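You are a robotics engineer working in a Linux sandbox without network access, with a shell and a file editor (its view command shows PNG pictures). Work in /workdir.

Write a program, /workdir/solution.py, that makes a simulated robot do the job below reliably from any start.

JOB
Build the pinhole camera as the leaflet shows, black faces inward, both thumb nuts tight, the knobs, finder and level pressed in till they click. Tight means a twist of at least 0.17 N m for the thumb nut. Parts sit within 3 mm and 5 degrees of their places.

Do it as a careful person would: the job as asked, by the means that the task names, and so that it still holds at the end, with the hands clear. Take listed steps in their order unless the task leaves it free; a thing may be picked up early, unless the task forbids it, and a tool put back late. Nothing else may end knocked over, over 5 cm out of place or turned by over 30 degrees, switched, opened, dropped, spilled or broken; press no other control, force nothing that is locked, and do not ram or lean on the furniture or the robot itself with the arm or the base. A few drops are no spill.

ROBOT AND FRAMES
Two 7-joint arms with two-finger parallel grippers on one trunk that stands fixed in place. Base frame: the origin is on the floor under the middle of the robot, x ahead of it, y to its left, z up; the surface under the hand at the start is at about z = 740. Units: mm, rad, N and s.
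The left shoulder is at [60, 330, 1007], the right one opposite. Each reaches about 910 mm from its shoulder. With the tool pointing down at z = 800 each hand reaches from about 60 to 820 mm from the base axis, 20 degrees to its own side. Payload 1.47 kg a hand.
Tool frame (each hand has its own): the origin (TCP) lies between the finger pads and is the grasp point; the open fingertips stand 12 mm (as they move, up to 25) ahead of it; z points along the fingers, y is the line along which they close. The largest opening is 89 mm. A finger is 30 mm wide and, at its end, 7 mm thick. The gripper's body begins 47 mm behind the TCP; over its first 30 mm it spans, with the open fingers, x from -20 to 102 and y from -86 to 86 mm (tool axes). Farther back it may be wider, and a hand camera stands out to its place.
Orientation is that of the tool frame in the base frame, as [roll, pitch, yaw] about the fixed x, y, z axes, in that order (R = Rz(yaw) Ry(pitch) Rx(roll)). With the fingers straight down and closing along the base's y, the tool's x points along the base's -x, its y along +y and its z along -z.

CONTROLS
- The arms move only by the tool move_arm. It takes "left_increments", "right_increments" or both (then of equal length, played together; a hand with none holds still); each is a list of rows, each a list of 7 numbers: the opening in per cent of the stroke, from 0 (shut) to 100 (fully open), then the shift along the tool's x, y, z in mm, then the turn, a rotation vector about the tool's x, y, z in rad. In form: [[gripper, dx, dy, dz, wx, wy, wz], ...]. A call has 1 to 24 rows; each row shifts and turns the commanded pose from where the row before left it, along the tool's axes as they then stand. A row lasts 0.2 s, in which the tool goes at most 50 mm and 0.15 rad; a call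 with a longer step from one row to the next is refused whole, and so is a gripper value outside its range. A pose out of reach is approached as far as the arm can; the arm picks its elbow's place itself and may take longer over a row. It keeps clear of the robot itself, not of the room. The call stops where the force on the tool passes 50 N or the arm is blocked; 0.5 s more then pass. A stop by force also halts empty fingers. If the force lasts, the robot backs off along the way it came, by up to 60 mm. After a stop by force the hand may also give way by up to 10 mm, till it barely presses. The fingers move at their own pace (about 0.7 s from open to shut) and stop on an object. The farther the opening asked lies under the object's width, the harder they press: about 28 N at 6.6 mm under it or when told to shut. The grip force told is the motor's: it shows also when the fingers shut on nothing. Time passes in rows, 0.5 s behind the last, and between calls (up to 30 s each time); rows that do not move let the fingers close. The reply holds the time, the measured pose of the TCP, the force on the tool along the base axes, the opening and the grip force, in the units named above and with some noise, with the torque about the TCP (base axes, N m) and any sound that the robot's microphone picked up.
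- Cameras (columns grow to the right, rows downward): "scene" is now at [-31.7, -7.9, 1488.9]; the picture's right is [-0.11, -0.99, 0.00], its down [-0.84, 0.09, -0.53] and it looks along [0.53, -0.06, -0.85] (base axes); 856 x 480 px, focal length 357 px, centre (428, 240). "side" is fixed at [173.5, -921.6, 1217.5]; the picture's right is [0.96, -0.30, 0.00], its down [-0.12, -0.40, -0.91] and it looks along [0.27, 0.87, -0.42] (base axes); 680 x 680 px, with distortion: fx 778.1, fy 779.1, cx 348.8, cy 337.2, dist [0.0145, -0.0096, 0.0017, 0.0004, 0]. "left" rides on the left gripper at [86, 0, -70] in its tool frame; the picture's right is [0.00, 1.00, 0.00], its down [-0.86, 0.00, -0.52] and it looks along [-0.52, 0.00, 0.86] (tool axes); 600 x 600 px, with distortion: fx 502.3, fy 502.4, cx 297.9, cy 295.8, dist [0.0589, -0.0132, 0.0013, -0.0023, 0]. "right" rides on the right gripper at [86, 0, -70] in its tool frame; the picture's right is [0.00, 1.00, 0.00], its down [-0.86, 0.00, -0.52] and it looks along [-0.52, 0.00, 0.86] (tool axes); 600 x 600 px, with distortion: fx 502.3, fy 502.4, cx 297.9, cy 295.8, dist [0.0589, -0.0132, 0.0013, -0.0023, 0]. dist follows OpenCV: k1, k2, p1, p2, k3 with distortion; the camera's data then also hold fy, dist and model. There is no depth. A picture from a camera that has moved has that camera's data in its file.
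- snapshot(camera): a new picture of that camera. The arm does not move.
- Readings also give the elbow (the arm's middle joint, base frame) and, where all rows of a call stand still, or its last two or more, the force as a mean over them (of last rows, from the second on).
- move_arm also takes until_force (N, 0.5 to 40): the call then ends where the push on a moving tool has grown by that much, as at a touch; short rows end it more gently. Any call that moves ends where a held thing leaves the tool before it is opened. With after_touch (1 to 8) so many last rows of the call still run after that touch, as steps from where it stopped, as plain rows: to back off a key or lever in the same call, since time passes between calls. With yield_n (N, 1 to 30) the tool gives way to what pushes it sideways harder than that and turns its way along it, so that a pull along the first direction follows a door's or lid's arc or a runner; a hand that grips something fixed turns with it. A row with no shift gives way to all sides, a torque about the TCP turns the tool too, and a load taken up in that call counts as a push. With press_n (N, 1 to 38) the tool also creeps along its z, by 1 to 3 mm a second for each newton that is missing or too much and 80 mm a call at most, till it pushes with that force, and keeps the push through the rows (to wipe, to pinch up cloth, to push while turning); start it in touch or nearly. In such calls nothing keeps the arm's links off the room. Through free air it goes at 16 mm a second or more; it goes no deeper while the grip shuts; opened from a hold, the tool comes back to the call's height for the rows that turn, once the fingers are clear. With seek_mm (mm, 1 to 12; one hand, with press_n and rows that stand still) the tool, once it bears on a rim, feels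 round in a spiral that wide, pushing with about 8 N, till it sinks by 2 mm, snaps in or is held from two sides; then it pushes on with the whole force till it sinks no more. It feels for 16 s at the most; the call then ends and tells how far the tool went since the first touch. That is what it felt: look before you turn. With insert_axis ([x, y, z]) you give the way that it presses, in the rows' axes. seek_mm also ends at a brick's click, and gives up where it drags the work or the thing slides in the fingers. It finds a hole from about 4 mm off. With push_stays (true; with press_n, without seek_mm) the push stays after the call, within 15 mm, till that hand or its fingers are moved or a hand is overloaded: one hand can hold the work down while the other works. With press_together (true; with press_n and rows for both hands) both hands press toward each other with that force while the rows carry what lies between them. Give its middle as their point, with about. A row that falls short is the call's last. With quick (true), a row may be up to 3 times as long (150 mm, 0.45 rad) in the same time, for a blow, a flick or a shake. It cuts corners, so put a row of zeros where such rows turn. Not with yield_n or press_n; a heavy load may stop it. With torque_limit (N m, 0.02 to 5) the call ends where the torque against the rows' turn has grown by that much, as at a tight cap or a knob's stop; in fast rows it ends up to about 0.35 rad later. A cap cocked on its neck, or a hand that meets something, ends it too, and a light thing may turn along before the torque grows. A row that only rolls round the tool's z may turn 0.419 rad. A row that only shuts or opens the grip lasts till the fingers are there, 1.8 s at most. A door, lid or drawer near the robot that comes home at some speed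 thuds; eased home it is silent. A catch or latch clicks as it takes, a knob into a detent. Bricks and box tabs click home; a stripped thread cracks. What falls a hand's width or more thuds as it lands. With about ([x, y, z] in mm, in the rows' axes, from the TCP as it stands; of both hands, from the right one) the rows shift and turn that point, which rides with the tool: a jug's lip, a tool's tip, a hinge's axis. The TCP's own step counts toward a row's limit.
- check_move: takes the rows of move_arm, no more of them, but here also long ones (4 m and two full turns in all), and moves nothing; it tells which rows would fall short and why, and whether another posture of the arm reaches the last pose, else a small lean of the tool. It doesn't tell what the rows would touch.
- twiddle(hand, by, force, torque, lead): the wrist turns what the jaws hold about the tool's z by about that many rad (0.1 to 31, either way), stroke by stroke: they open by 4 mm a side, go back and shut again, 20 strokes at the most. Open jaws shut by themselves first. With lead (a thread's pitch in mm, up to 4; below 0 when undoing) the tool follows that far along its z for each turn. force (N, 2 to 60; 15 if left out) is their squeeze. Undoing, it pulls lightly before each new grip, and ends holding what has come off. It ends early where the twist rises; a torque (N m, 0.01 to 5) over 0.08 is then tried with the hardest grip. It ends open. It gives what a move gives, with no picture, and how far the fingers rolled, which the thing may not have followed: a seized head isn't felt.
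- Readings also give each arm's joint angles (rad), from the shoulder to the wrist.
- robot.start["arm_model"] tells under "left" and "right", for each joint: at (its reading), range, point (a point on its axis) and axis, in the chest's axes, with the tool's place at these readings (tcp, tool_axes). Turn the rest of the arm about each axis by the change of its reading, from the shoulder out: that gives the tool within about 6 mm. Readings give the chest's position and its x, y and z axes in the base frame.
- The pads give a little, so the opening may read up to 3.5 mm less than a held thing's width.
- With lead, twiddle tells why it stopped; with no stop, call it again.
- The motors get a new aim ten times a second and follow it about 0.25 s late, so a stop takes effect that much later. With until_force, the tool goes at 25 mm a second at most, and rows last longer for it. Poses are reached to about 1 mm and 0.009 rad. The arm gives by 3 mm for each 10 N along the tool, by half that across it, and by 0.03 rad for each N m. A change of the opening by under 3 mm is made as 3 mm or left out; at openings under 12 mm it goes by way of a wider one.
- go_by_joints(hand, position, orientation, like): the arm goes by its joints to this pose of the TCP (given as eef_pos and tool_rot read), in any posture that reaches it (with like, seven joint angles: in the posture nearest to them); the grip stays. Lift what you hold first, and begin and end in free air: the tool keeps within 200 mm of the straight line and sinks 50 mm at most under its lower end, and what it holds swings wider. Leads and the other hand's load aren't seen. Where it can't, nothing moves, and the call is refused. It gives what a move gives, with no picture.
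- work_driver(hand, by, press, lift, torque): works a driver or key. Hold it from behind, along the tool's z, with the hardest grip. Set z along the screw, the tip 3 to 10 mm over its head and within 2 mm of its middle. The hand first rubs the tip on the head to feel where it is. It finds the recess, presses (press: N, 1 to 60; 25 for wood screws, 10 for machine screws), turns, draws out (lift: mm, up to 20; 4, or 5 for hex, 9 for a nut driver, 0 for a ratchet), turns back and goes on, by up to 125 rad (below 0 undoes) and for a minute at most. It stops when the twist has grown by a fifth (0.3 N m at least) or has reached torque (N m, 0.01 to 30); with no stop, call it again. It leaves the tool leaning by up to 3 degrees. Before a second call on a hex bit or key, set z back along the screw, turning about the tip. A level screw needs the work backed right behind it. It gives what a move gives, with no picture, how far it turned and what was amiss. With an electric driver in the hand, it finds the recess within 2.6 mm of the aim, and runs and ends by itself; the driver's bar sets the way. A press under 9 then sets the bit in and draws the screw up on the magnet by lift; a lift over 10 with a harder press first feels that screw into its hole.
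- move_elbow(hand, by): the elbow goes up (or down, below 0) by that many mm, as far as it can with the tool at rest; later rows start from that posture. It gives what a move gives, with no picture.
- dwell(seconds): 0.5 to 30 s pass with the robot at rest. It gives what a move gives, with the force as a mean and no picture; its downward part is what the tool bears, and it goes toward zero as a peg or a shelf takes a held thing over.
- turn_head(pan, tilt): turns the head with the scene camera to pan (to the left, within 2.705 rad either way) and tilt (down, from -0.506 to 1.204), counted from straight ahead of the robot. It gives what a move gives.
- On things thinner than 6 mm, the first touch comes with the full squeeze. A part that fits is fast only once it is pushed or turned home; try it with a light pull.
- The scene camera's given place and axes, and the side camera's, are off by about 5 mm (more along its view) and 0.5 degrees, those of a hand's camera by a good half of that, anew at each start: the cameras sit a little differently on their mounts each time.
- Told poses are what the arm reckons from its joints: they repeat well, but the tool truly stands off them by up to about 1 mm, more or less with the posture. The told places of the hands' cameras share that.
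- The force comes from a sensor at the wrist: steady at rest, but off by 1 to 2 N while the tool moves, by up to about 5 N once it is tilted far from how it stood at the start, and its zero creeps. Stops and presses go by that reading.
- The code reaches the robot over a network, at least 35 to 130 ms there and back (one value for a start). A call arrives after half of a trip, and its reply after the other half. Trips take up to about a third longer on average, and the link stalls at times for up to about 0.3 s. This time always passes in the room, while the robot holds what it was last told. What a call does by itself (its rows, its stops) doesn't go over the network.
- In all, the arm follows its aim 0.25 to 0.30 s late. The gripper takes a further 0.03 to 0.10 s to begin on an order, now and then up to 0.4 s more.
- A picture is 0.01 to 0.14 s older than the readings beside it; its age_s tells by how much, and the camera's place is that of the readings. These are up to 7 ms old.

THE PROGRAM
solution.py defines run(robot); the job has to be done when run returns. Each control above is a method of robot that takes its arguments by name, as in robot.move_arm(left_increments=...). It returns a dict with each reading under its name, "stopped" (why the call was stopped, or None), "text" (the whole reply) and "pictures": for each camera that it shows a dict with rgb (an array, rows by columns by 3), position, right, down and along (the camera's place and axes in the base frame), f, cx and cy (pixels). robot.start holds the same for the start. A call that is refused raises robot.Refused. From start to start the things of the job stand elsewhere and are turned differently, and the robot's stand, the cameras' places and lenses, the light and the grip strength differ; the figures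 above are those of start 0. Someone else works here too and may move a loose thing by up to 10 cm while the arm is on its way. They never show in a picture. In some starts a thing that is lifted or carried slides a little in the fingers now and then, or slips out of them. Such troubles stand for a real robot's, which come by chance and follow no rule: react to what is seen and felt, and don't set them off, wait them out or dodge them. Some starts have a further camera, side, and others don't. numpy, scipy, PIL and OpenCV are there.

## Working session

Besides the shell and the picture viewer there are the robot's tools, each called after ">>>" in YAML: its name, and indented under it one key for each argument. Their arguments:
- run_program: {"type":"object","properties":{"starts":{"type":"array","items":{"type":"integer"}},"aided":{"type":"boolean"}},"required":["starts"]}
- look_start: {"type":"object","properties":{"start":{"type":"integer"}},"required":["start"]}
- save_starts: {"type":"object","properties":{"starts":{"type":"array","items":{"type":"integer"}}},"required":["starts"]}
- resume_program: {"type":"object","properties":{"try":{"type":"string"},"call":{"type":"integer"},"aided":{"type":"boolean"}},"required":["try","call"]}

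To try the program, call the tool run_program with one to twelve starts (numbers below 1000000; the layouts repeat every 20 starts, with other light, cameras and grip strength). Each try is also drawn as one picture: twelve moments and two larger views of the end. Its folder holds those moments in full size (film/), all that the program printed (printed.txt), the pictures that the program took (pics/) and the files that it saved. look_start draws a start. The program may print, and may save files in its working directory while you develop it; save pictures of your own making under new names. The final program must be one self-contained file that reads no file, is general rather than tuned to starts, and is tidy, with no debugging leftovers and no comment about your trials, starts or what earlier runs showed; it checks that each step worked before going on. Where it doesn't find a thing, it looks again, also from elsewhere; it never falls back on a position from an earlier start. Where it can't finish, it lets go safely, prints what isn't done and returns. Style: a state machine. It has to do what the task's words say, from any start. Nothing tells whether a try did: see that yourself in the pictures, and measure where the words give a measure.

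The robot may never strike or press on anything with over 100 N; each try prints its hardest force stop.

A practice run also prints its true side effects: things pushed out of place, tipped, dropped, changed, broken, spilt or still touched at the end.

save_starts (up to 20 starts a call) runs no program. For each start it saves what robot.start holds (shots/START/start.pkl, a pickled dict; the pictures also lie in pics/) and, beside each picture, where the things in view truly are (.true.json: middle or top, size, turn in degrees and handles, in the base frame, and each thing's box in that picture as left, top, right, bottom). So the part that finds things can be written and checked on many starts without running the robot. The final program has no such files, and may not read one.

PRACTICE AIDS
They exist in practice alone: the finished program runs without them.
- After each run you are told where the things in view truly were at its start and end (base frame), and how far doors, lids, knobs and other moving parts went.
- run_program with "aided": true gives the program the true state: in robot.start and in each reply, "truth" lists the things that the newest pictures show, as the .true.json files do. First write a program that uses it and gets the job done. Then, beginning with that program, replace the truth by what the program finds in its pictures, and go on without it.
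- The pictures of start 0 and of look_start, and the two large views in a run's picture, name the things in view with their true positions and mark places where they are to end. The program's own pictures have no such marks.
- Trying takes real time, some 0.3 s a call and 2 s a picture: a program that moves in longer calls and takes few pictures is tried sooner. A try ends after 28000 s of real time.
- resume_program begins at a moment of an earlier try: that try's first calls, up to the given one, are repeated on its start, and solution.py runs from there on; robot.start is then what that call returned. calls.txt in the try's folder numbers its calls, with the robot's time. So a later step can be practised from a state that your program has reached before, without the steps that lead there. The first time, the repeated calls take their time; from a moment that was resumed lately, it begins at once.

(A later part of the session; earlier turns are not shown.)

```bash
cd /workdir/dev; cat p06_arm.py p07_route.py
```

```text
# ---------------------------------------------------------------- arms

STROKE = 88.8
DOWN = np.diag([-1.0, 1.0, -1.0])


class Trouble(Exception):
    """Something did not go as it should."""


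def tip_at(gap):
    """How far the fingertips stand ahead of the TCP at an opening."""
    lean = (35.465 - (STROKE - gap) / 2) / 55
    return 55 * math.sqrt(1 - lean * lean) - 30.04


@functools.lru_cache(maxsize=64)
def hand_balls(gap):
    """The hand at an opening as balls in the tool frame: middles and radii."""
    balls = []
    for back, side in itertools.product((0, 2.5, 5, 8, 12, 16, 21, 27, 34, 42), BOTH):
        wide = min(16.0, 12 + 0.8 * back)
        thick = float(np.interp(back, (0, 12, 20, 45), (7, 8.5, 15, 26)))
        rim = [(x, y) for x in np.linspace(-wide, wide, 9) for y in (0, thick)]
        rim += [(k * wide, y * thick) for k in BOTH for y in (0.33, 0.67)]
        balls += [(x, side * (gap / 2 + y), tip_at(gap) - back, 0) for x, y in rim]
    balls += [(0, y * (gap / 2 + 24), -66, 20) for y in np.linspace(-1, 1, 7)]
    balls += [(0, k * (gap / 2 + 22), tip_at(gap) - 58, 18) for k in BOTH]
    balls += [(84, k * 10, -70, 22) for k in BOTH] + [(0, k * 20, -105, 42) for k in BOTH]
    balls += [(55, 0, -100, 24), (0, 0, -150, 46), (0, 0, -200, 50), (0, 0, -245, 55)]
    balls = np.array(balls)
    return balls[:, :3], balls[:, 3]


@functools.lru_cache(maxsize=64)
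def finger_shape(gap):
    """What the fingers hide from the hand's own camera."""
    tip = tip_at(gap) + 1.2
    layers = ((0, 14, 8.5), (14, 40, 17), (40, 70, 42))
    return Shape([box(35, (k * max(gap / 2 - 1.6, gap / 4), k * (gap / 2 + thick)), (tip - far, tip - near), "black")
                  for k in BOTH for near, far, thick in layers], step=50)


@functools.lru_cache(maxsize=64)
def hand_shape(gap):
    """A hand and its wrist, for the other hand to keep clear of."""
    body = [box(46, gap + 88, (-100, -20), "black"), box((0, 106), 64, (-125, -47), "black"),
            cyl(120, (-330, -75), "black")]
    return Shape(finger_shape(gap).solids + body, step=50)


def between(A, B, count):
    """Poses at even steps from A, which is left out, to B."""
    swing = rotvec(A[:3, :3].T @ B[:3, :3])
    return [pose(A[:3, 3] + t * (B[:3, 3] - A[:3, 3]), A[:3, :3] @ rot(t * swing))
            for t in np.arange(1, count + 1) / count]


def raised(T, by):
    return shift(z=by) @ T


class Chain:
    """An arm's kinematics, from the robot's own model of its joints."""

    def __init__(self, model, chest):
        self.at, self.limits = np.array(model["at"]), np.array(model["range"])
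        self.points = apply(chest, model["point"])
        self.axes = unit(np.array(model["axis"]) @ chest[:3, :3].T)
        self.tool = chest @ pose(model["tcp"], Rotation.from_matrix(
            np.array(model["tool_axes"]).T).as_matrix())
        self.skews = np.array([cross(axis, np.eye(3)).T for axis in self.axes])

    def forward(self, Q):
        """For rows of joint angles: the tool's poses, and each joint's point and axis."""
        T = np.tile(np.eye(4), (len(Q), 1, 1))
        step, points, axes = T.copy(), [], []
        for point, axis, K, angle in zip(self.points, self.axes, self.skews, (Q - self.at).T):
            points.append(T[:, :3, :3] @ point + T[:, :3, 3])
            axes.append(T[:, :3, :3] @ axis)
            angle = angle[:, None, None]
            step[:, :3, :3] = np.eye(3) + np.sin(angle) * K + (1 - np.cos(angle)) * (K @ K)
            step[:, :3, 3] = point - step[:, :3, :3] @ point
            T = T @ step
        return T @ self.tool, np.stack(points, 1), np.stack(axes, 1)

    def room(self, Q):
        return np.minimum(Q - self.limits[:, 0], self.limits[:, 1] - Q)

    def solve(self, goals, seed):
        """Joint angles for each goal and how awkward they are (inf where it isn't reached)."""
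        goals = np.asarray(goals)
        Q = np.tile(seed, (len(goals), 1))
        for _ in range(24):
            T, points, axes = self.forward(Q)
            z = T[:, :3, 2]
            miss = np.hstack([(goals[:, :3, 3] - T[:, :3, 3]) / 300, goals[:, :3, 2] - z])
            ease = np.clip(self.room(Q) / 0.3, 0.15, 1)
            J = ease[..., None] * np.concatenate([cross(axes, T[:, None, :3, 3] - points) / 300,
                                                  cross(axes, z[:, None])], 2)
            step = ease * (J @ np.linalg.solve(J.transpose(0, 2, 1) @ J + 5e-4 * np.eye(6),
                                               miss[..., None]))[..., 0]
            step /= np.maximum(np.abs(step).max(1, keepdims=True) / 0.25, 1)
            Q = np.clip(Q + step, self.limits[:, 0] + 0.03, self.limits[:, 1] - 0.03)
        T, _, axes = self.forward(Q)
        x, goal_x = T[:, :3, 0], goals[:, :3, 0]
        Q[:, 6] = wrap(Q[:, 6] + np.arctan2((cross(x, goal_x) * axes[:, 6]).sum(1), (x * goal_x).sum(1)))
        room = self.room(Q)
        elbow = np.linalg.norm(points[:, 5] - points[:, 0], axis=1)
        strain = (6 * np.maximum(0.5 - room[:, 6], 0) + 6 * np.maximum(0.45 - Q[:, 5], 0)
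                  + 0.05 * np.maximum(elbow - 615, 0) + 2 * np.maximum(np.abs(Q[:, 4]) - 1.3, 0))
        reached = (np.abs(miss).max(1) < 2e-3) & (room[:, 6] > 0.08)
        return Q, np.where(reached, strain, np.inf)

    def forearm(self, q):
        """Balls along the wrist and the forearm."""
        points = self.forward(q[None])[1][0]
        share = np.linspace(0, 0.8, 5)[:, None]
        return points[5] + share * (points[3] - points[5]), np.full(5, 58.0)


class Arm:
    """One arm with its hand and camera.

    T is the measured pose and aim the commanded one. mount is the camera's pose in the tool frame;
    load is the shape in the fingers, load_width wide, with its pose in that frame.
    """

    def __init__(self, rig, hand):
        start = rig.robot.start
        self.rig, self.hand, self.side = rig, hand, 1 if hand == "left" else -1
        chest = pose(start["chest position"], np.array(start["chest axes"]).T)
        self.chain = Chain(start["arm_model"][hand], chest)
        self.read(start)
        self.aim, self.grip, self.parked, self.stopped = self.T, 100.0, False, None
        self.load, self.load_width = None, 0.0
        self.mount = inv(self.T) @ View(start["pictures"][hand]).T

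    def read(self, reply):
        def reading(name):
            return np.array(reply[f"{self.hand}_{name}"], float)

        self.T = pose(reading("eef_pos"), Rotation.from_euler("xyz", reading("tool_rot")).as_matrix())
        self.q, self.force = reading("joint angles"), reading("ft_force")
        self.gap = float(reading("finger_gap"))

    def rows(self, path, stride, swing):
        rows, here = [], self.aim
        for goal in path:
            far, angle = apart(here, goal)
            for T in between(here, goal, math.ceil(max(far / stride, angle / swing) - 1e-4)):
                step, here = inv(here) @ T, T
                rows.append([self.grip, *step[:3, 3].tolist(), *rotvec(step).tolist()])
        return rows

    def call(self, name, **arguments):
        """Runs a control that leaves the commanded pose about where the tool ends."""
        reply, self.parked = self.rig.call(name, **arguments), False
        self.stopped = reply["stopped"]
        turned = apart(self.aim, self.T)[1] > 0.015
        self.aim = self.T if turned else pose(self.T[:3, 3], self.aim[:3, :3])
        if self.load and self.gap < self.load_width - 1.6:
            self.load = None
            raise Trouble("the part has slipped out of the fingers")
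        return reply

    def play(self, rows, **options):
        return self.call("move_arm", **{self.hand + "_increments": rows}, **options)

    def follow(self, path, stride=46.0, swing=0.145, rest=0, **options):
        """Moves through the poses of path; tells whether it came to the end unstopped."""
        still = [[self.grip] + [0.0] * 6]
        rows = self.rows(path, stride, swing) + still * rest or still
        calls = math.ceil(len(rows) / 24)
        for part in np.array_split(np.array(rows), calls):
            if self.play(part.tolist(), **options)["stopped"]:
                return False
        far, angle = apart(path[-1], self.T)
        if far < 2.5 and angle < 0.02:
            self.aim = path[-1]
        return far < 6 and angle < 0.05

    def reaches(self, path):
        """Asks the robot whether the arm can follow a path from where it is."""
        rows = self.rows(path, 1e3, 2.0) or [[self.grip] + [0.0] * 6]
        try:
            reply = self.rig.robot.check_move(**{self.hand + "_increments": rows})
        except self.rig.robot.Refused:
            return False
        return not any("fall short" in key for key in reply)

    def settle(self, goal, point=(0, 0, 0), within=0.55):
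        """Brings the tool to goal, most exactly at a point that is given in the tool frame."""
        for _ in range(4):
            miss = apply(goal, point) - apply(self.T, point)
            swing = rotvec(goal[:3, :3] @ self.T[:3, :3].T)
            swing = np.where(np.abs(swing) > 0.0058, swing, 0)
            if np.abs(miss).max() < within and not swing.any():
                return
            R = rot(swing)
            miss -= (R - np.eye(3)) @ self.T[:3, :3] @ point
            aim = pose(self.aim[:3, 3] + np.round(miss), R @ self.aim[:3, :3])
            self.follow([aim], stride=10, swing=0.05, rest=1)

    def set_gap(self, gap):
        aim, self.grip = self.aim, min(100.0, max(0.0, 100 * gap / STROKE))
        self.play([[self.grip] + [0.0] * 6])
        self.aim = aim

    def viewpoint(self, target, far, heading, lean=0.0):
        """The tool's pose for the camera to see target. The camera stands out from the hand toward
        heading; with no lean it looks straight down, and with a lean it looks back at the hand's side."""
        camera = pose(target) @ turn(z=heading - QUARTER) @ turn(x=math.pi - lean) @ shift(z=-far)
        return camera @ inv(self.mount)

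    def look(self):
        view = View(self.rig.robot.snapshot(camera=self.hand)["pictures"][self.hand])
        view.T, view.tool = self.T @ self.mount, self.T
        view.blinds = [(finger_shape(round(self.gap)), view.tool)]
        return view

    def balls(self):
        """The hand, as it is about to be opened, and its load as balls in the tool frame."""
        points, radii = hand_balls(round(max(self.gap, self.grip * STROKE / 100)))
        few = (radii > 0) | (np.arange(len(radii)) % 3 == 0)
        held = apply(self.load[1], self.load[0].points[::4]) if self.load else np.zeros((0, 3))
        return np.vstack([points[few], held]), np.concatenate([radii[few], np.zeros(len(held))])


class Rig:
    """The robot, with the newest readings of both arms and whether a click has been heard."""

    def __init__(self, robot):
        self.robot, self.clicked = robot, False
        self.arms = [Arm(self, hand) for hand in HANDS]

    def call(self, name, **arguments):
        reply = getattr(self.robot, name)(**arguments)
        for arm in self.arms:
            arm.read(reply)
        self.clicked |= any(sound in str(reply.get("heard")) for sound in ("snap", "click"))
        return reply


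# ---------------------------------------------------------------- free space

class Obstacles:
    """Solids (shape, pose), with a box about each for a quick first test."""

    def __init__(self, solids):
        self.solids = list(solids)
        self.middles = np.array([apply(T, shape.middle) for shape, T in self.solids]).reshape(-1, 3)
        self.halves = np.array([np.abs(T[:3, :3]) @ (shape.hi - shape.middle)
                                for shape, T in self.solids]).reshape(-1, 3)

    def room(self, points, radii, enough=20.0):
        """The least room between balls and the solids, counted up to enough."""
        lo, hi = (points - radii[:, None]).min(0) - enough, (points + radii[:, None]).max(0) + enough
        least = enough
        for k in np.flatnonzero(((self.middles + self.halves > lo) & (self.middles - self.halves < hi)).all(1)):
            shape, T = self.solids[k]
            local = (points - T[:3, 3]) @ T[:3, :3]
            x, y, z = (np.abs(local - shape.middle) - (shape.hi - shape.middle)).T
            near = np.maximum(np.maximum(x, y), z) - radii < least
            if near.any():
                least = min(least, float((shape.distance(local[near]) - radii[near]).min()))
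        return least


def swept(poses, points, radii):
    """Balls of the tool frame at each of the poses."""
    return np.vstack([apply(T, points) for T in poses]), np.tile(radii, len(poses))


def is_free(poses, balls, obstacles, margin=14.0):
    points, radii = swept(poses, *balls)
    return (points[:, 2] - radii).min() >= TABLE + margin and obstacles.room(points, radii, margin) >= margin


def cleared(T, balls, obstacles):
    """A pose raised till the hand is well clear of everything."""
    for lift in range(0, 250, 10):
        if is_free([raised(T, lift)], balls, obstacles, 15.0):
            return raised(T, lift)
    return raised(T, 150)


def swing(chain, start, q0, goal):
    """Poses from start to goal that turn the tool as the joints can, and the joints' last angles."""
    Q, strain = chain.solve([goal], q0)
    if not np.isfinite(strain[0]):
        Q = chain.solve([goal], chain.at)[0]
    count = int(max(apart(start, goal)[0] / 70, np.abs(Q[0] - q0).max() / 0.35)) + 1
    shares = np.arange(1, count)[:, None] / count
    turns = chain.forward(q0 + shares * (Q[0] - q0))[0][:, :3, :3]
    places = start[:3, 3] + shares * (goal - start)[:3, 3]
    return [start] + [pose(p, R) for p, R in zip(places, turns)] + [goal], Q[0]


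def routes(arm, goal, obstacles):
    """Paths up, across and down to goal that keep clear of obstacles, the lowest first."""
    balls = arm.balls()
    start, end = (cleared(T, balls, obstacles) for T in (arm.aim, goal))
    straight = swing(arm.chain, start, arm.q, end)[0]
    arch = np.sin(np.linspace(0, math.pi, len(straight)))
    for pull, lift in sorted(itertools.product((0, 120), range(0, 300, 20)), key=sum):
        level = min(start[2, 3], end[2, 3]) + lift
        path = [shift(-pull * share, 0, max(level - T[2, 3], 0)) @ T for share, T in zip(arch, straight)]
        if is_free(path[:1] + [T for A, B in zip(path, path[1:]) for T in between(A, B, 3)], balls, obstacles):
            yield path + [goal]
```

```bash
cd /workdir/dev; for s in 53 62; do grep -B7 -A2 "knob can't be lifted" ../runs/026_start$s/log.txt | cut -c1-260; done; grep -B6 -A1 "nut can't be lifted" ../runs/026_start53/log.txt | cut -c1-260;  grep -h -E "SHORT|no route" ../runs/026_start*/log.txt | cut -c1-60 | awk '{print $1,$2,$3,$4,$5,$6}' | head -50 | tr '\n' '|'
```

```text
== make_plan call 938 t 1797 real 3316
plan knob  left 9.89 tip [-1.0 0.0 5.3] tilts 59.95 30.00 gap 40.40 early 4.00
== approach call 939 t 1797 real 3330
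approach knob moved [-0.3 1.4 -0.0] 1.04 zz 0.00 merit 1.51 0.94 0.57 -0.65
pic v147_approach
== grip call 943 t 1811 real 3339
gap 23.60 24.40 [3.1 7.9 22.9]
TROUBLE grip the knob can't be lifted
== recover call 951 t 1822 real 3354
STOPPED move_arm stopped in row 13 (left hand): the force on the tool changed by as much as was asked; the commanded pose now lies on the row's line, as far along as the tool got
== make_plan call 564 t 1089 real 2240
plan knob  left 8.30 tip [-1.0 0.0 5.3] tilts 59.99 30.00 gap 40.40 early 4.00
== approach call 565 t 1089 real 2251
approach knob moved [-0.2 -0.0 -0.0] 0.66 zz 0.00 merit 1.43 0.88 0.55 -0.57
pic v086_approach
== grip call 570 t 1105 real 2265
gap 23.50 24.40 [5.6 4.0 21.3]
TROUBLE grip the knob can't be lifted
== recover call 578 t 1116 real 2279
STOPPED move_arm stopped in row 13 (left hand): the force on the tool changed by as much as was asked; the commanded pose now lies on the row's line, as far along as the tool got
plan thumb nut  right 2.70 tip [-2.0 0.0 3.0] tilts 0.02 0.00 gap 41 early 0.00
== approach call 747 t 1192 real 2386
approach thumb nut moved [-1.6 1.6 -0.0] 5.67 zz 1.00 merit 1.35 0.67 0.69 -1.05
pic v121_approach
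== grip call 751 t 1200 real 2392
gap 24.80 25 [0.7 -0.5 9.9]
TROUBLE grip the thumb nut can't be lifted
== recover call 759 t 1211 real 2404
no route right [620.7 -87.4 822.0]|no route right [353.8 240.0 855.2]|no route right [442.2 -390.6 1173.5]|no route right [454.1 -417.5 1173.5]|no route right [453.3 -363.3 1173.5]|SHORT left (439.57 2.05) stopped in|SHORT left (436.66 2.03) stopped in|no route left [444.9 388.6 1177.1]|SHORT left (404.58 2.69) stopped in|SHORT left (403.26 2.67) stopped in|no route left [456.6 363.9 1177.1]|SHORT left (439.19 1.20) stopped in|SHORT left (439.02 1.20) stopped in|no route left [454.6 414.2 1177.1]|no route left [376.8 -161.8 857.5]|SHORT left (448.03 2.09) stopped in|SHORT left (439.83 2.04) stopped in|no route left [444.9 388.6 1177.1]|SHORT left (412.99 2.74) stopped in|SHORT left (407.17 2.69) stopped in|no route left [456.6 363.9 1177.1]|SHORT left (443.94 1.23) stopped in|SHORT left (444.23 1.23) stopped in|no route left [454.6 414.2 1177.1]|no route right [390.7 52.1 800.8]|no route left [512.9 0.4 903.5]|no route right [401.9 56.8 808.9]|no route right [401.9 56.8 808.9]|no route right [386.0 62.6 802.3]|no route right [401.6 56.3 808.8]|no route right [401.6 56.3 808.8]|no route right [401.5 56.9 808.7]|no route right [401.5 56.9 808.7]|no route right [401.5 56.6 808.6]|no route right [401.5 56.6 808.6]|no route right [401.3 56.9 808.5]|no route right [401.3 56.9 808.5]|no route right [401.1 56.6 808.4]|no route right [401.1 56.6 808.4]|no route right [401.2 56.5 808.4]|no route right [401.2 56.5 808.4]|no route right [442.2 -390.6 1173.5]|no route right [454.1 -417.5 1173.5]|no route right [453.3 -363.3 1173.5]|
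```

```bash
cd /workdir/dev; wc -l p*.py; cat p11_job.py
```

```text
    22 p00_head.py
    65 p01_geom.py
   222 p02_shape.py
   214 p03_parts.py
   227 p04_view.py
   263 p05_find.py
   244 p06_arm.py
    68 p07_route.py
   206 p08_bench.py
   271 p09_plan.py
   289 p10_cell.py
   498 p11_job.py
    17 pv.py
  2606 total
# ---------------------------------------------------------------- the job as a state machine

CLICKS = ("knob", "level", "finder")
EASY, TRIES, PATIENCE = 6.5, 12, 9
NUT_TWIST, NUT_LEAD, NUT_START = 0.24, 0.8, 6.8


def next_aim(tried):
    """The likeliest offset of a hole that was missed at the offsets tried (tool's x, y)."""
    cells = np.array(grid(np.arange(-4, 4.1, 0.25), np.arange(-3, 3.1, 0.25)))
    belief = (1 + ((cells / (1.0, 0.6)) ** 2).sum(1)) ** -2
    for miss in tried:
        belief *= 1 - 0.92 * np.exp(-(((cells - miss) / 0.6) ** 2).sum(1) ** 2)
    near = np.linalg.norm(cells[:, None] - cells, axis=2) < 0.55
    return cells[(near @ belief).argmax()]


class Job(Cell):
    """Each state is a method that does its work and returns the next state.

    step is the leaflet's step at hand, thing the part for it and plan the way to take it. target
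    is where the part is to go: its seat (in the base's frame), or the table when staging.
    slack lists the steps whose nuts are run down but not tight yet.
    """

    def __init__(self, robot):
        super().__init__(robot)
        self.overview, self.head = [], None
        self.step = self.thing = self.plan = self.seat = self.target = self.last_seen = None
        self.staging, self.tried, self.slack, self.shunned = False, [], [], set()
        self.troubles = self.stagings = self.presses = 0

    @property
    def arm(self):
        return self.plan.arm

    @property
    def kind(self):
        return KINDS[STEPS[self.step][0]]

    def run(self, state):
        while state:
            note("==", state.__name__)  #D
            try:
                state = state()
            except (Trouble, self.robot.Refused) as trouble:
                print(f"{state.__name__}: {trouble}")
                note("TROUBLE", state.__name__, trouble)  #D
                self.troubles += 1
                state = self.recover if self.troubles < PATIENCE + 4 else None

    # Finding out how things stand

    def survey(self):
        """Pictures of the whole table, and a first look for the base."""
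        order = sorted(self.arms, key=lambda arm: -arm.side * arm.T[1, 3])
        self.overview, self.bench = [], Bench()
        for arm in order:
            self.park(arm)
            self.overview.append((arm, arm.look()))
        for arm in order:
            middle = (490 + 60 * (-1) ** self.troubles * min(self.troubles, 1), arm.side * 120, TABLE)
            if self.travel(arm, arm.viewpoint(middle, 540 - 25 * self.troubles, -arm.side * 0.2)):
                self.overview.append((arm, arm.look()))
            self.park(arm)
        self.head = self.head_view()
        self.bench.survey([view for _, view in self.overview], self.head, ("tray", "rack", "base"))
        if self.bench.missing("base"):
            raise Trouble("the base isn't found")
        return self.set_up

    def set_up(self):
        """Calibrates both hands on the base and reads the table with them."""
        for arm in self.arms:
            self.calibrate(arm)
        for arm, view in self.overview:
            view.T = view.tool @ arm.mount
        self.bench.things = [self.bench.base]
        self.bench.survey([view for _, view in self.overview], self.head, ("tray", "rack") + LOOSE)
        self.look_for(LOOSE)
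        self.surveyed = True
        return self.choose

    def choose(self):
        """Takes up the leaflet's next step, with the nearest part for it."""
        todo = [step for step in range(len(STEPS)) if step not in self.bench.built]
        if self.slack and STEPS[todo[0]][0] != "thumb nut":
            if self.step < todo[0]: self.step = todo[0]; checkpoint(self); self.step -= 1  #D
            return self.tighten
        if not todo:
            return self.finish
        if todo[0] != self.step:
            self.step, self.shunned, self.last_seen = todo[0], set(), None
            self.troubles = self.stagings = 0
            checkpoint(self)  #D
        seat = (self.bench.base.T @ STEPS[self.step][1])[:3, 3]
        things = self.bench.named(self.kind.name)
        if not things or self.last_seen is not None:
            return self.search
        self.thing = min(things, key=lambda thing: norm(thing.middle - seat))
        return self.make_plan if self.thing.slotted and self.kind.spin != 1 and not self.troubles else self.inspect

    def search(self):
        """Looks for a part whose place isn't known, first where it was last seen."""
        first, self.last_seen = self.last_seen, None
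        self.look_for([self.kind.name], first)
        if not self.bench.named(self.kind.name):
            raise Trouble(f"no {self.kind.name} is found")
        return self.choose

    def inspect(self):
        """A close look at the part, to tell how it lies."""
        thing, views, find = self.thing, [], None
        arms = sorted(self.arms, key=lambda arm: 150 * arm.parked - arm.side * thing.middle[1])
        for leans in ((0.4, 0.6, 0.15), (0.6, 0.8, 0.3)):
            looks = (self.view_of(arm, thing.middle, 190 + thing.kind.shape.radius, leans, None, (thing,), views)
                     for arm in arms)
            views = views + list(itertools.islice(filter(None, looks), 1))
            if views:
                find = self.bench.refind(thing, views, True)
                show("inspect", views[-1], find, thing)  #D
            if find and find.merit > 1.4 and find.support > 0.68:
                break
        if find:
            thing.T = find.T
            return self.make_plan
        self.bench.things.remove(thing)
        self.bench.mistakes.append((thing.kind, thing.middle))
        self.last_seen = thing.middle
        raise Trouble(f"the {thing.kind.name} isn't where it was seen")

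    # Taking a part

    def make_plan(self):
        """Chooses hand and grasp: straight to the seat, or else by way of the table."""
        kind, bench = self.kind, self.bench
        solids, seat = bench.solids(self.thing), bench.base.T @ STEPS[self.step][1]
        picks = Sites(alike(kind, self.thing.T), solids)
        seats = Sites([seat @ likeness for likeness in kind.likenesses()], solids, kind.fall,
                      steepest=0.04 if kind.name == "thumb nut" else STEEPEST)
        costs = {arm: 0.4 * arm.parked for arm in self.arms}
        plan = direct = self.first_possible(plans(kind, picks, seats, costs))
        if self.stagings < 5 and (direct is None or direct.cost > EASY):
            limit = direct.cost - 2.5 if direct else np.inf
            stands = leading_on(kind, stages(kind, kind.stands, bench, solids), [seats], costs, limit)
            plan = self.first_possible(plans(kind, picks, stands, costs)) or direct
            for rest in rests_from(kind, self.thing.T)[::-1]:
                if plan is None:
                    stops = leading_on(kind, stages(kind, [rest], bench, solids), [seats, stands], costs)
                    plan = self.first_possible(plans(kind, picks, stops, costs))
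            plan = plan or self.first_possible(handovers(kind, picks, seats, costs))
        if FORCE(self): plan = self.first_possible(handovers(kind, picks, seats, costs)) or plan  #D
        if plan is None:
            self.shunned = set()
            raise Trouble(f"no way to take the {kind.name}")
        self.adopt(plan, plan is not direct)
        note("plan", kind.name, "STAGE" * self.staging, plan.arm.hand, plan.cost, "tip", apply(plan.grasp.G, (0, 0, tip_at(plan.grasp.width))), "tilts", tilts(plan.pick.tool) * 57.3, tilts(plan.place.tool) * 57.3, "gap", plan.pick.gap, "early", plan.place.early)  #D
        return self.approach

    def adopt(self, plan, staging):
        self.plan, self.staging, self.target = plan, staging, plan.place.part
        self.seat = inv(self.bench.base.T) @ plan.place.part

    def first_possible(self, candidates):
        """The first of some plans that the arm can go through, by the robot's own word."""
        refused = set()
        for plan in candidates:
            if plan.sort not in self.shunned | refused:
                if self.within_reach(plan):
                    return plan
                refused.add(plan.sort)
                if len(refused) == 10:
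                    break
        return None

    def approach(self):
        """Goes to the part with the fingers just wide enough, and looks at it once more."""
        arm, pick, thing = self.arm, self.plan.pick, self.thing
        arm.grip = 100 * pick.gap / STROKE
        if not self.travel(arm, pick.tool @ shift(z=-BACK_OFF)) or not arm.reaches([pick.tool]):
            self.shunned.add(self.plan.sort)
            return self.make_plan
        view = arm.look()
        find = self.bench.refind(thing, [view], False)
        show("approach", view, find, thing)  #D
        if not find:
            raise Trouble(f"the {self.kind.name} isn't seen before the fingers")
        found = spun_like(self.kind, find.T, thing.T)
        change, thing.T = found @ inv(thing.T), found
        far, angle = apart(change @ pick.part, pick.part)
        if far > 7 or angle > 0.15:
            raise Trouble(f"the {self.kind.name} doesn't lie as it did")
        pick.part, pick.tool = change @ pick.part, change @ pick.tool
        return self.grip

    def shut(self, arm, plan):
        """Shuts the fingers, which must stop at the width of the part."""
        width = plan.grasp.width
        arm.set_gap(0)
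        note("gap", arm.gap, width, arm.force)  #D
        if not -min(3.0, 0.6 * width) < arm.gap - width < 1.5:
            arm.set_gap(plan.pick.gap)
            raise Trouble("the grip missed")
        arm.load_width = min(arm.gap, width)

    def grip(self):
        arm, pick, grasp = self.arm, self.plan.pick, self.plan.grasp
        arm.follow(backed(pick.tool, BACK_OFF - 5))
        if not arm.follow([pick.tool], until_force=8) and apart(arm.T, pick.tool)[0] > 2:
            self.shunned.add(self.plan.sort)
            raise Trouble("the fingers met something")
        arm.settle(pick.tool, (0, 0, 15))
        self.shut(arm, self.plan)
        miss = inv(arm.T) @ pick.tool
        arm.load = self.kind.shape, pose(miss[:3, 3] * (1, 0, 1), rot(rotvec(miss) * (0, 1, 0))) @ inv(grasp.G)
        self.bench.things.remove(self.thing)
        if not arm.follow([cleared(arm.aim, arm.balls(), self.obstacles())], stride=16):
            raise Trouble(f"the {self.kind.name} can't be lifted")
        return self.hand_over if self.plan.then else self.carry

    def hand_over(self):
        """Gives the part to the other hand, which takes it in the way that the seat needs."""
        giver, plan = self.arm, self.plan.then
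        taker, shape = plan.arm, self.kind.shape
        self.shunned.add(self.plan.sort)
        if not self.travel(giver, self.plan.place.tool):
            raise Trouble(f"no way to carry the {self.kind.name}")
        self.measure_load(giver, giver.look())
        part, taker.grip = giver.T @ giver.load[1], 100 * plan.pick.gap / STROKE
        tool, hand = part @ plan.grasp.G, (hand_shape(round(giver.gap)), giver.T)
        if not (self.move(taker, tool @ shift(z=-70), [hand, (shape, part)]) and taker.reaches([tool])
                and taker.follow(backed(tool, 25, 0), stride=15, until_force=5)):
            raise Trouble("the hands don't get together")
        taker.settle(tool, PINCH)
        show("handover", taker.look(), [(shape, part)])  #D
        self.shut(taker, plan)
        taker.load, giver.load = (shape, inv(plan.grasp.G)), None
        giver.set_gap(self.plan.place.gap)
        giver.follow(backed(giver.aim, 70), stride=15)
        self.adopt(plan, False)
        self.park(giver, [(hand_shape(round(taker.gap)), taker.T), (shape, part)])
        return self.carry

    # Setting it in place

    def over_target(self, height):
        """The tool's pose that holds the part so high over where it is to go."""
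        return raised(self.target @ inv(self.arm.load[1]), height)

    def foot(self):
        """The middle of the held part's lower end in the tool frame."""
        shape = self.kind.shape
        return apply(inv(self.over_target(0)), self.target[:3, 3] - shape.lowest(self.target[:3, :3]) * UP)

    def height(self):
        return self.arm.T[2, 3] - self.over_target(0)[2, 3]

    def offset(self):
        """How far the part's foot is from over its place, across and along the jaws."""
        return self.sideways() @ (apply(self.arm.T, self.foot()) - apply(self.over_target(0), self.foot()))

    def sideways(self):
        across = unit(self.arm.T[:3, 1] * (1, 1, 0))
        return np.array([cross(across, UP), across])

    def sight(self, doubt=False):
        """Measures the part in the fingers and the camera under it in one picture."""
        arm = self.arm
        view = arm.look()
        if doubt:
            self.measure_load(arm, view)
        else:
            arm.load = arm.load[0], self.fit_load(arm, view, arm.load[1])[0]
        held = [(arm.load[0], view.tool @ arm.load[1])]
        if not self.staging:
            if not self.locate_base(view, held) and doubt:
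                self.find_base(arm)
            self.target = self.locate_host(view, self.kind.hosts, held) @ self.seat
        show("sight", view, held + [self.bench.base.solid])  #D

    def carry(self):
        """Brings the part over its place, which may have moved meanwhile."""
        arm = self.arm
        for _ in range(4):
            if not self.travel(arm, cleared(self.over_target(0), arm.balls(), self.obstacles())):
                self.shunned.add(self.plan.sort)
                raise Trouble(f"no way to carry the {self.kind.name}")
            self.sight(True)
            if norm(self.offset()) < 20:
                return self.set_down if self.staging else self.align
        raise Trouble("the camera isn't made out")

    def set_down(self):
        """Stands the part on the table, to be taken again in another way."""
        arm = self.arm
        arm.follow([self.over_target(self.height()), self.over_target(14)], stride=20)
        arm.settle(self.over_target(14), within=3)
        self.lower(-5, 3)
        self.thing, self.stagings = Thing(self.kind, self.target), self.stagings + 1
        self.shunned = set()
        self.let_go()
        self.bench.things.append(self.thing)
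        return self.inspect

    def align(self):
        arm, hover = self.arm, self.kind.entry[0] + 4
        arm.follow([self.over_target(self.height()), self.over_target(min(self.height(), hover + 10))], stride=20)
        arm.follow([self.over_target(hover)], rest=1, until_force=5)
        for _ in range(3):
            self.sight()
            goal = self.over_target(hover)
            far = apart(goal, arm.T)[0]
            if far > 15:
                return self.carry
            arm.settle(goal, self.foot())
            if far < 2.5:
                break
        self.tried, self.rig.clicked = [], False
        note("aligned", self.offset(), rotvec(inv(self.target) @ arm.T @ arm.load[1]) * 57.3)  #D
        return self.insert

    def lower(self, end, force=6):
        """Lowers the part to a height over its place, slowly where it meets something."""
        arm, path = self.arm, []
        start = height = self.height()
        while height > end:
            slow = any(-2 < height - mark < 5 for mark in (*self.kind.entry, 0))
            height = max(height - (1.4 if slow else 4), end)
            path.append(raised(arm.aim, height - start))
        if path:
            arm.follow(path, until_force=force)
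        note("lowered", self.height(), self.offset(), arm.force)  #D
        return self.height()

    def insert(self):
        early = self.plan.place.early
        height = self.lower(early or -2)
        if self.kind.name == "thumb nut":
            return self.unjam if height > NUT_START else self.run_down
        if self.kind.name in CLICKS:
            return self.unjam if height > self.kind.entry[0] - 1.2 else self.release
        return self.unjam if height > max(early + 1.5, 4) else self.release

    def unjam(self):
        """Lifts a part that has met a rim and tries again, with a new look or a little aside."""
        arm, height = self.arm, self.height()
        if len(self.tried) == TRIES:
            raise Trouble(f"the {self.kind.name} sticks {height:.1f} mm over its seat")
        mark = min(self.kind.entry, key=lambda mark: abs(mark - height))
        if 1.5 < abs(mark - height) < 5:
            arm.load, height = (arm.load[0], inv(arm.T) @ raised(arm.T @ arm.load[1], mark - height)), mark
        touched = arm.T
        arm.follow([raised(arm.aim, 3)], rest=1)
        if len(self.tried) % 4 == 0:
            self.sight(height > self.kind.entry[0] - 3)
        self.tried.append(self.offset() + self.sideways() @ (apply(touched, self.foot()) - apply(arm.T, self.foot())))
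        aside = next_aim(self.tried)
        arm.settle(pose(aside @ self.sideways()) @ self.over_target(height + 3), self.foot())
        note("retry", len(self.tried), "missed", self.tried[-1], "aim", aside)  #D
        return self.insert

    def let_go(self):
        arm = self.arm
        arm.load = None
        arm.set_gap(self.plan.place.gap)
        arm.follow(backed(arm.aim, 30), stride=10)
        arm.grip = max(arm.grip, 60)
        arm.follow([raised(arm.aim, 25)], rest=1)

    def release(self):
        self.let_go()
        self.presses = 0
        return self.press if self.kind.name in CLICKS else self.verify

    # Fastening and checking it

    def run_down(self):
        """Spins the nut down its post till it meets the top plate."""
        arm = self.arm
        arm.load = None
        for _ in range(4):
            reply = arm.call("twiddle", hand=arm.hand, by=20.0, force=15, torque=0.06, lead=NUT_LEAD)
            if reply["stopped"]:
                break
        self.plan.place.gap = arm.gap
        return self.release

    def tighten(self):
        """One hand holds the camera down by one nut while the other turns the other nut tight."""
        bench, step = self.bench, self.slack[0]
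        seat = STEPS[step][1]
        near, far = (apply(bench.base.T, seat[:3, 3] * (k, 1, 1)) for k in (1, -1))
        arms = sorted(self.arms, key=lambda arm: arm.side * (far - near)[1])
        for arm, helper, needed in ((*arms, True), (*arms[::-1], True), (*arms, False), (*arms[::-1], False)):
            over = self.plumb(arm, near + (4 + tip_at(25)) * UP, 40)
            arm.grip = 100 * 40 / STROKE
            if self.travel(arm, raised(over, 35)) and (self.hold_down(helper, far + 14 * UP, over) or not needed):
                break
        else:
            raise Trouble("no way to the thumb nut")
        if not self.locate_base(arm.look()):
            raise Trouble("the camera isn't made out")
        over = pose(apply(bench.base.T, seat[:3, 3]) - near) @ over
        if not arm.follow([raised(over, 30), over], until_force=8):
            raise Trouble("the fingers met something")
        arm.settle(over)
        reply = arm.call("twiddle", hand=arm.hand, by=8.0, force=30, torque=NUT_TWIST, lead=NUT_LEAD / 8)
        for each in (arm, helper):
            each.follow([raised(each.aim, 40 * (not each.parked))], stride=15)
        if "torque" not in (reply["stopped"] or ""):
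            raise Trouble("the thumb nut isn't tight yet")
        self.slack.remove(step)
        return self.choose

    def press(self):
        """Presses the part home with the shut fingertips."""
        arm, shape = self.arm, self.kind.shape
        tool, arm.grip = self.plumb(arm, self.target[:3, 3] + (shape.hi[2] + tip_at(0)) * UP, 0), 0.0
        self.bench.things.append(Thing(self.kind, raised(self.target, min(self.kind.entry[0], 15))))
        moved = self.travel(arm, raised(tool, 24))
        self.bench.things.pop()
        if not moved:
            raise Trouble(f"no way to press the {self.kind.name}")
        self.presses += 1
        arm.follow([raised(tool, lift) for lift in (19, 15, 12, 9, 6, 4, 2, 0, -2, -4)], until_force=4)
        note("touch", arm.T[2, 3] - tool[2, 3])  #D
        if arm.stopped and arm.T[2, 3] - tool[2, 3] < 8:
            arm.play([[0.0] * 7] * 8, press_n=23 + 5 * self.presses if self.kind.name in CLICKS else 8)
        note("pressed", arm.T[2, 3] - tool[2, 3], arm.force)  #D
        arm.follow([raised(tool, 25)], stride=10)
        arm.grip = 60
        arm.follow([raised(tool, 55)], rest=1)
        return self.verify

    def verify(self):
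        """Looks whether the part sits on its seat, if need be from a second side."""
        bench, shape, view = self.bench, self.kind.shape, self.arm.look()
        clicked = self.kind.name not in CLICKS or self.rig.clicked
        for second in (False, True):
            if second:
                top = self.target[:3, 3] + shape.hi[2] * UP
                view = self.view_of(self.arm, top, 190, (0.6, 0.4), None, (bench.base,), [view]) or view
            self.locate_base(view, [(shape, self.target)])
            seat = bench.base.T @ self.seat
            T, share, count = fit(shape, seat, [view], (0.5, 0.5, 2, 0.005, 0.005, 0.01), about=seat[:3, 3],
                                  others=[bench.base.solid], reaches=COARSE[1:])
            note("verify", (inv(seat) @ T)[:3, 3], rotvec(inv(seat) @ T) * 57.3, share, count)  #D
            show("verify", view, [(shape, T), bench.base.solid])  #D
            if share > 0.42 and apart(seat, T)[0] < 2.7 and (clicked or self.presses > 1):
                bench.build(self.step)
                self.slack += [self.step] * (self.kind.name == "thumb nut")
                return self.choose
        if self.presses < 1 + (self.kind.name in CLICKS) and self.kind.name != "thumb nut":
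            return self.press
        self.last_seen = seat[:3, 3]
        raise Trouble(f"the {self.kind.name} isn't seen on its seat")

    # When something has gone wrong, and at the end

    def recover(self):
        """Frees the hands and takes the step up anew, or gives up."""
        if self.plan and self.bench.missing(self.kind.name) > 0 and self.last_seen is None:
            self.last_seen = self.arm.T[:3, 3]
        for arm in self.arms:
            if arm.load:
                self.put_down(arm)
            elif not arm.parked:
                self.withdraw(arm)
        if self.troubles >= PATIENCE:
            return self.finish
        return self.choose if self.surveyed else self.survey

    def put_down(self, arm):
        """Sets the part in the fingers on a free spot of the table, or else where it was taken."""
        kind, plan = self.kind, self.plan
        arm.follow([cleared(arm.aim, arm.balls(), self.obstacles())], stride=10)
        stops = stages(kind, rests_from(kind, plan.pick.part), self.bench, self.bench.solids())
        for plan.place in filter(None, (stops.best(arm, plan.grasp)[1], plan.pick)):
            self.target = plan.place.part
            if self.travel(arm, self.over_target(25)):
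                break
        self.lower(-5, 3)
        self.last_seen = arm.T[:3, 3]
        self.let_go()

    def finish(self):
        """Takes both hands clear and says what is left to do."""
        left = [name for step, (name, _) in enumerate(STEPS) if step not in self.bench.built]
        left += ["tightening a thumb nut"] * len(self.slack)
        print("Not done: " + ", ".join(left) if left else "The camera is built.")
        self.troubles = 2 * PATIENCE
        for arm in self.arms:
            self.park(arm)


def run(robot):
    job = Job(robot)
    job.run(job.survey)
```

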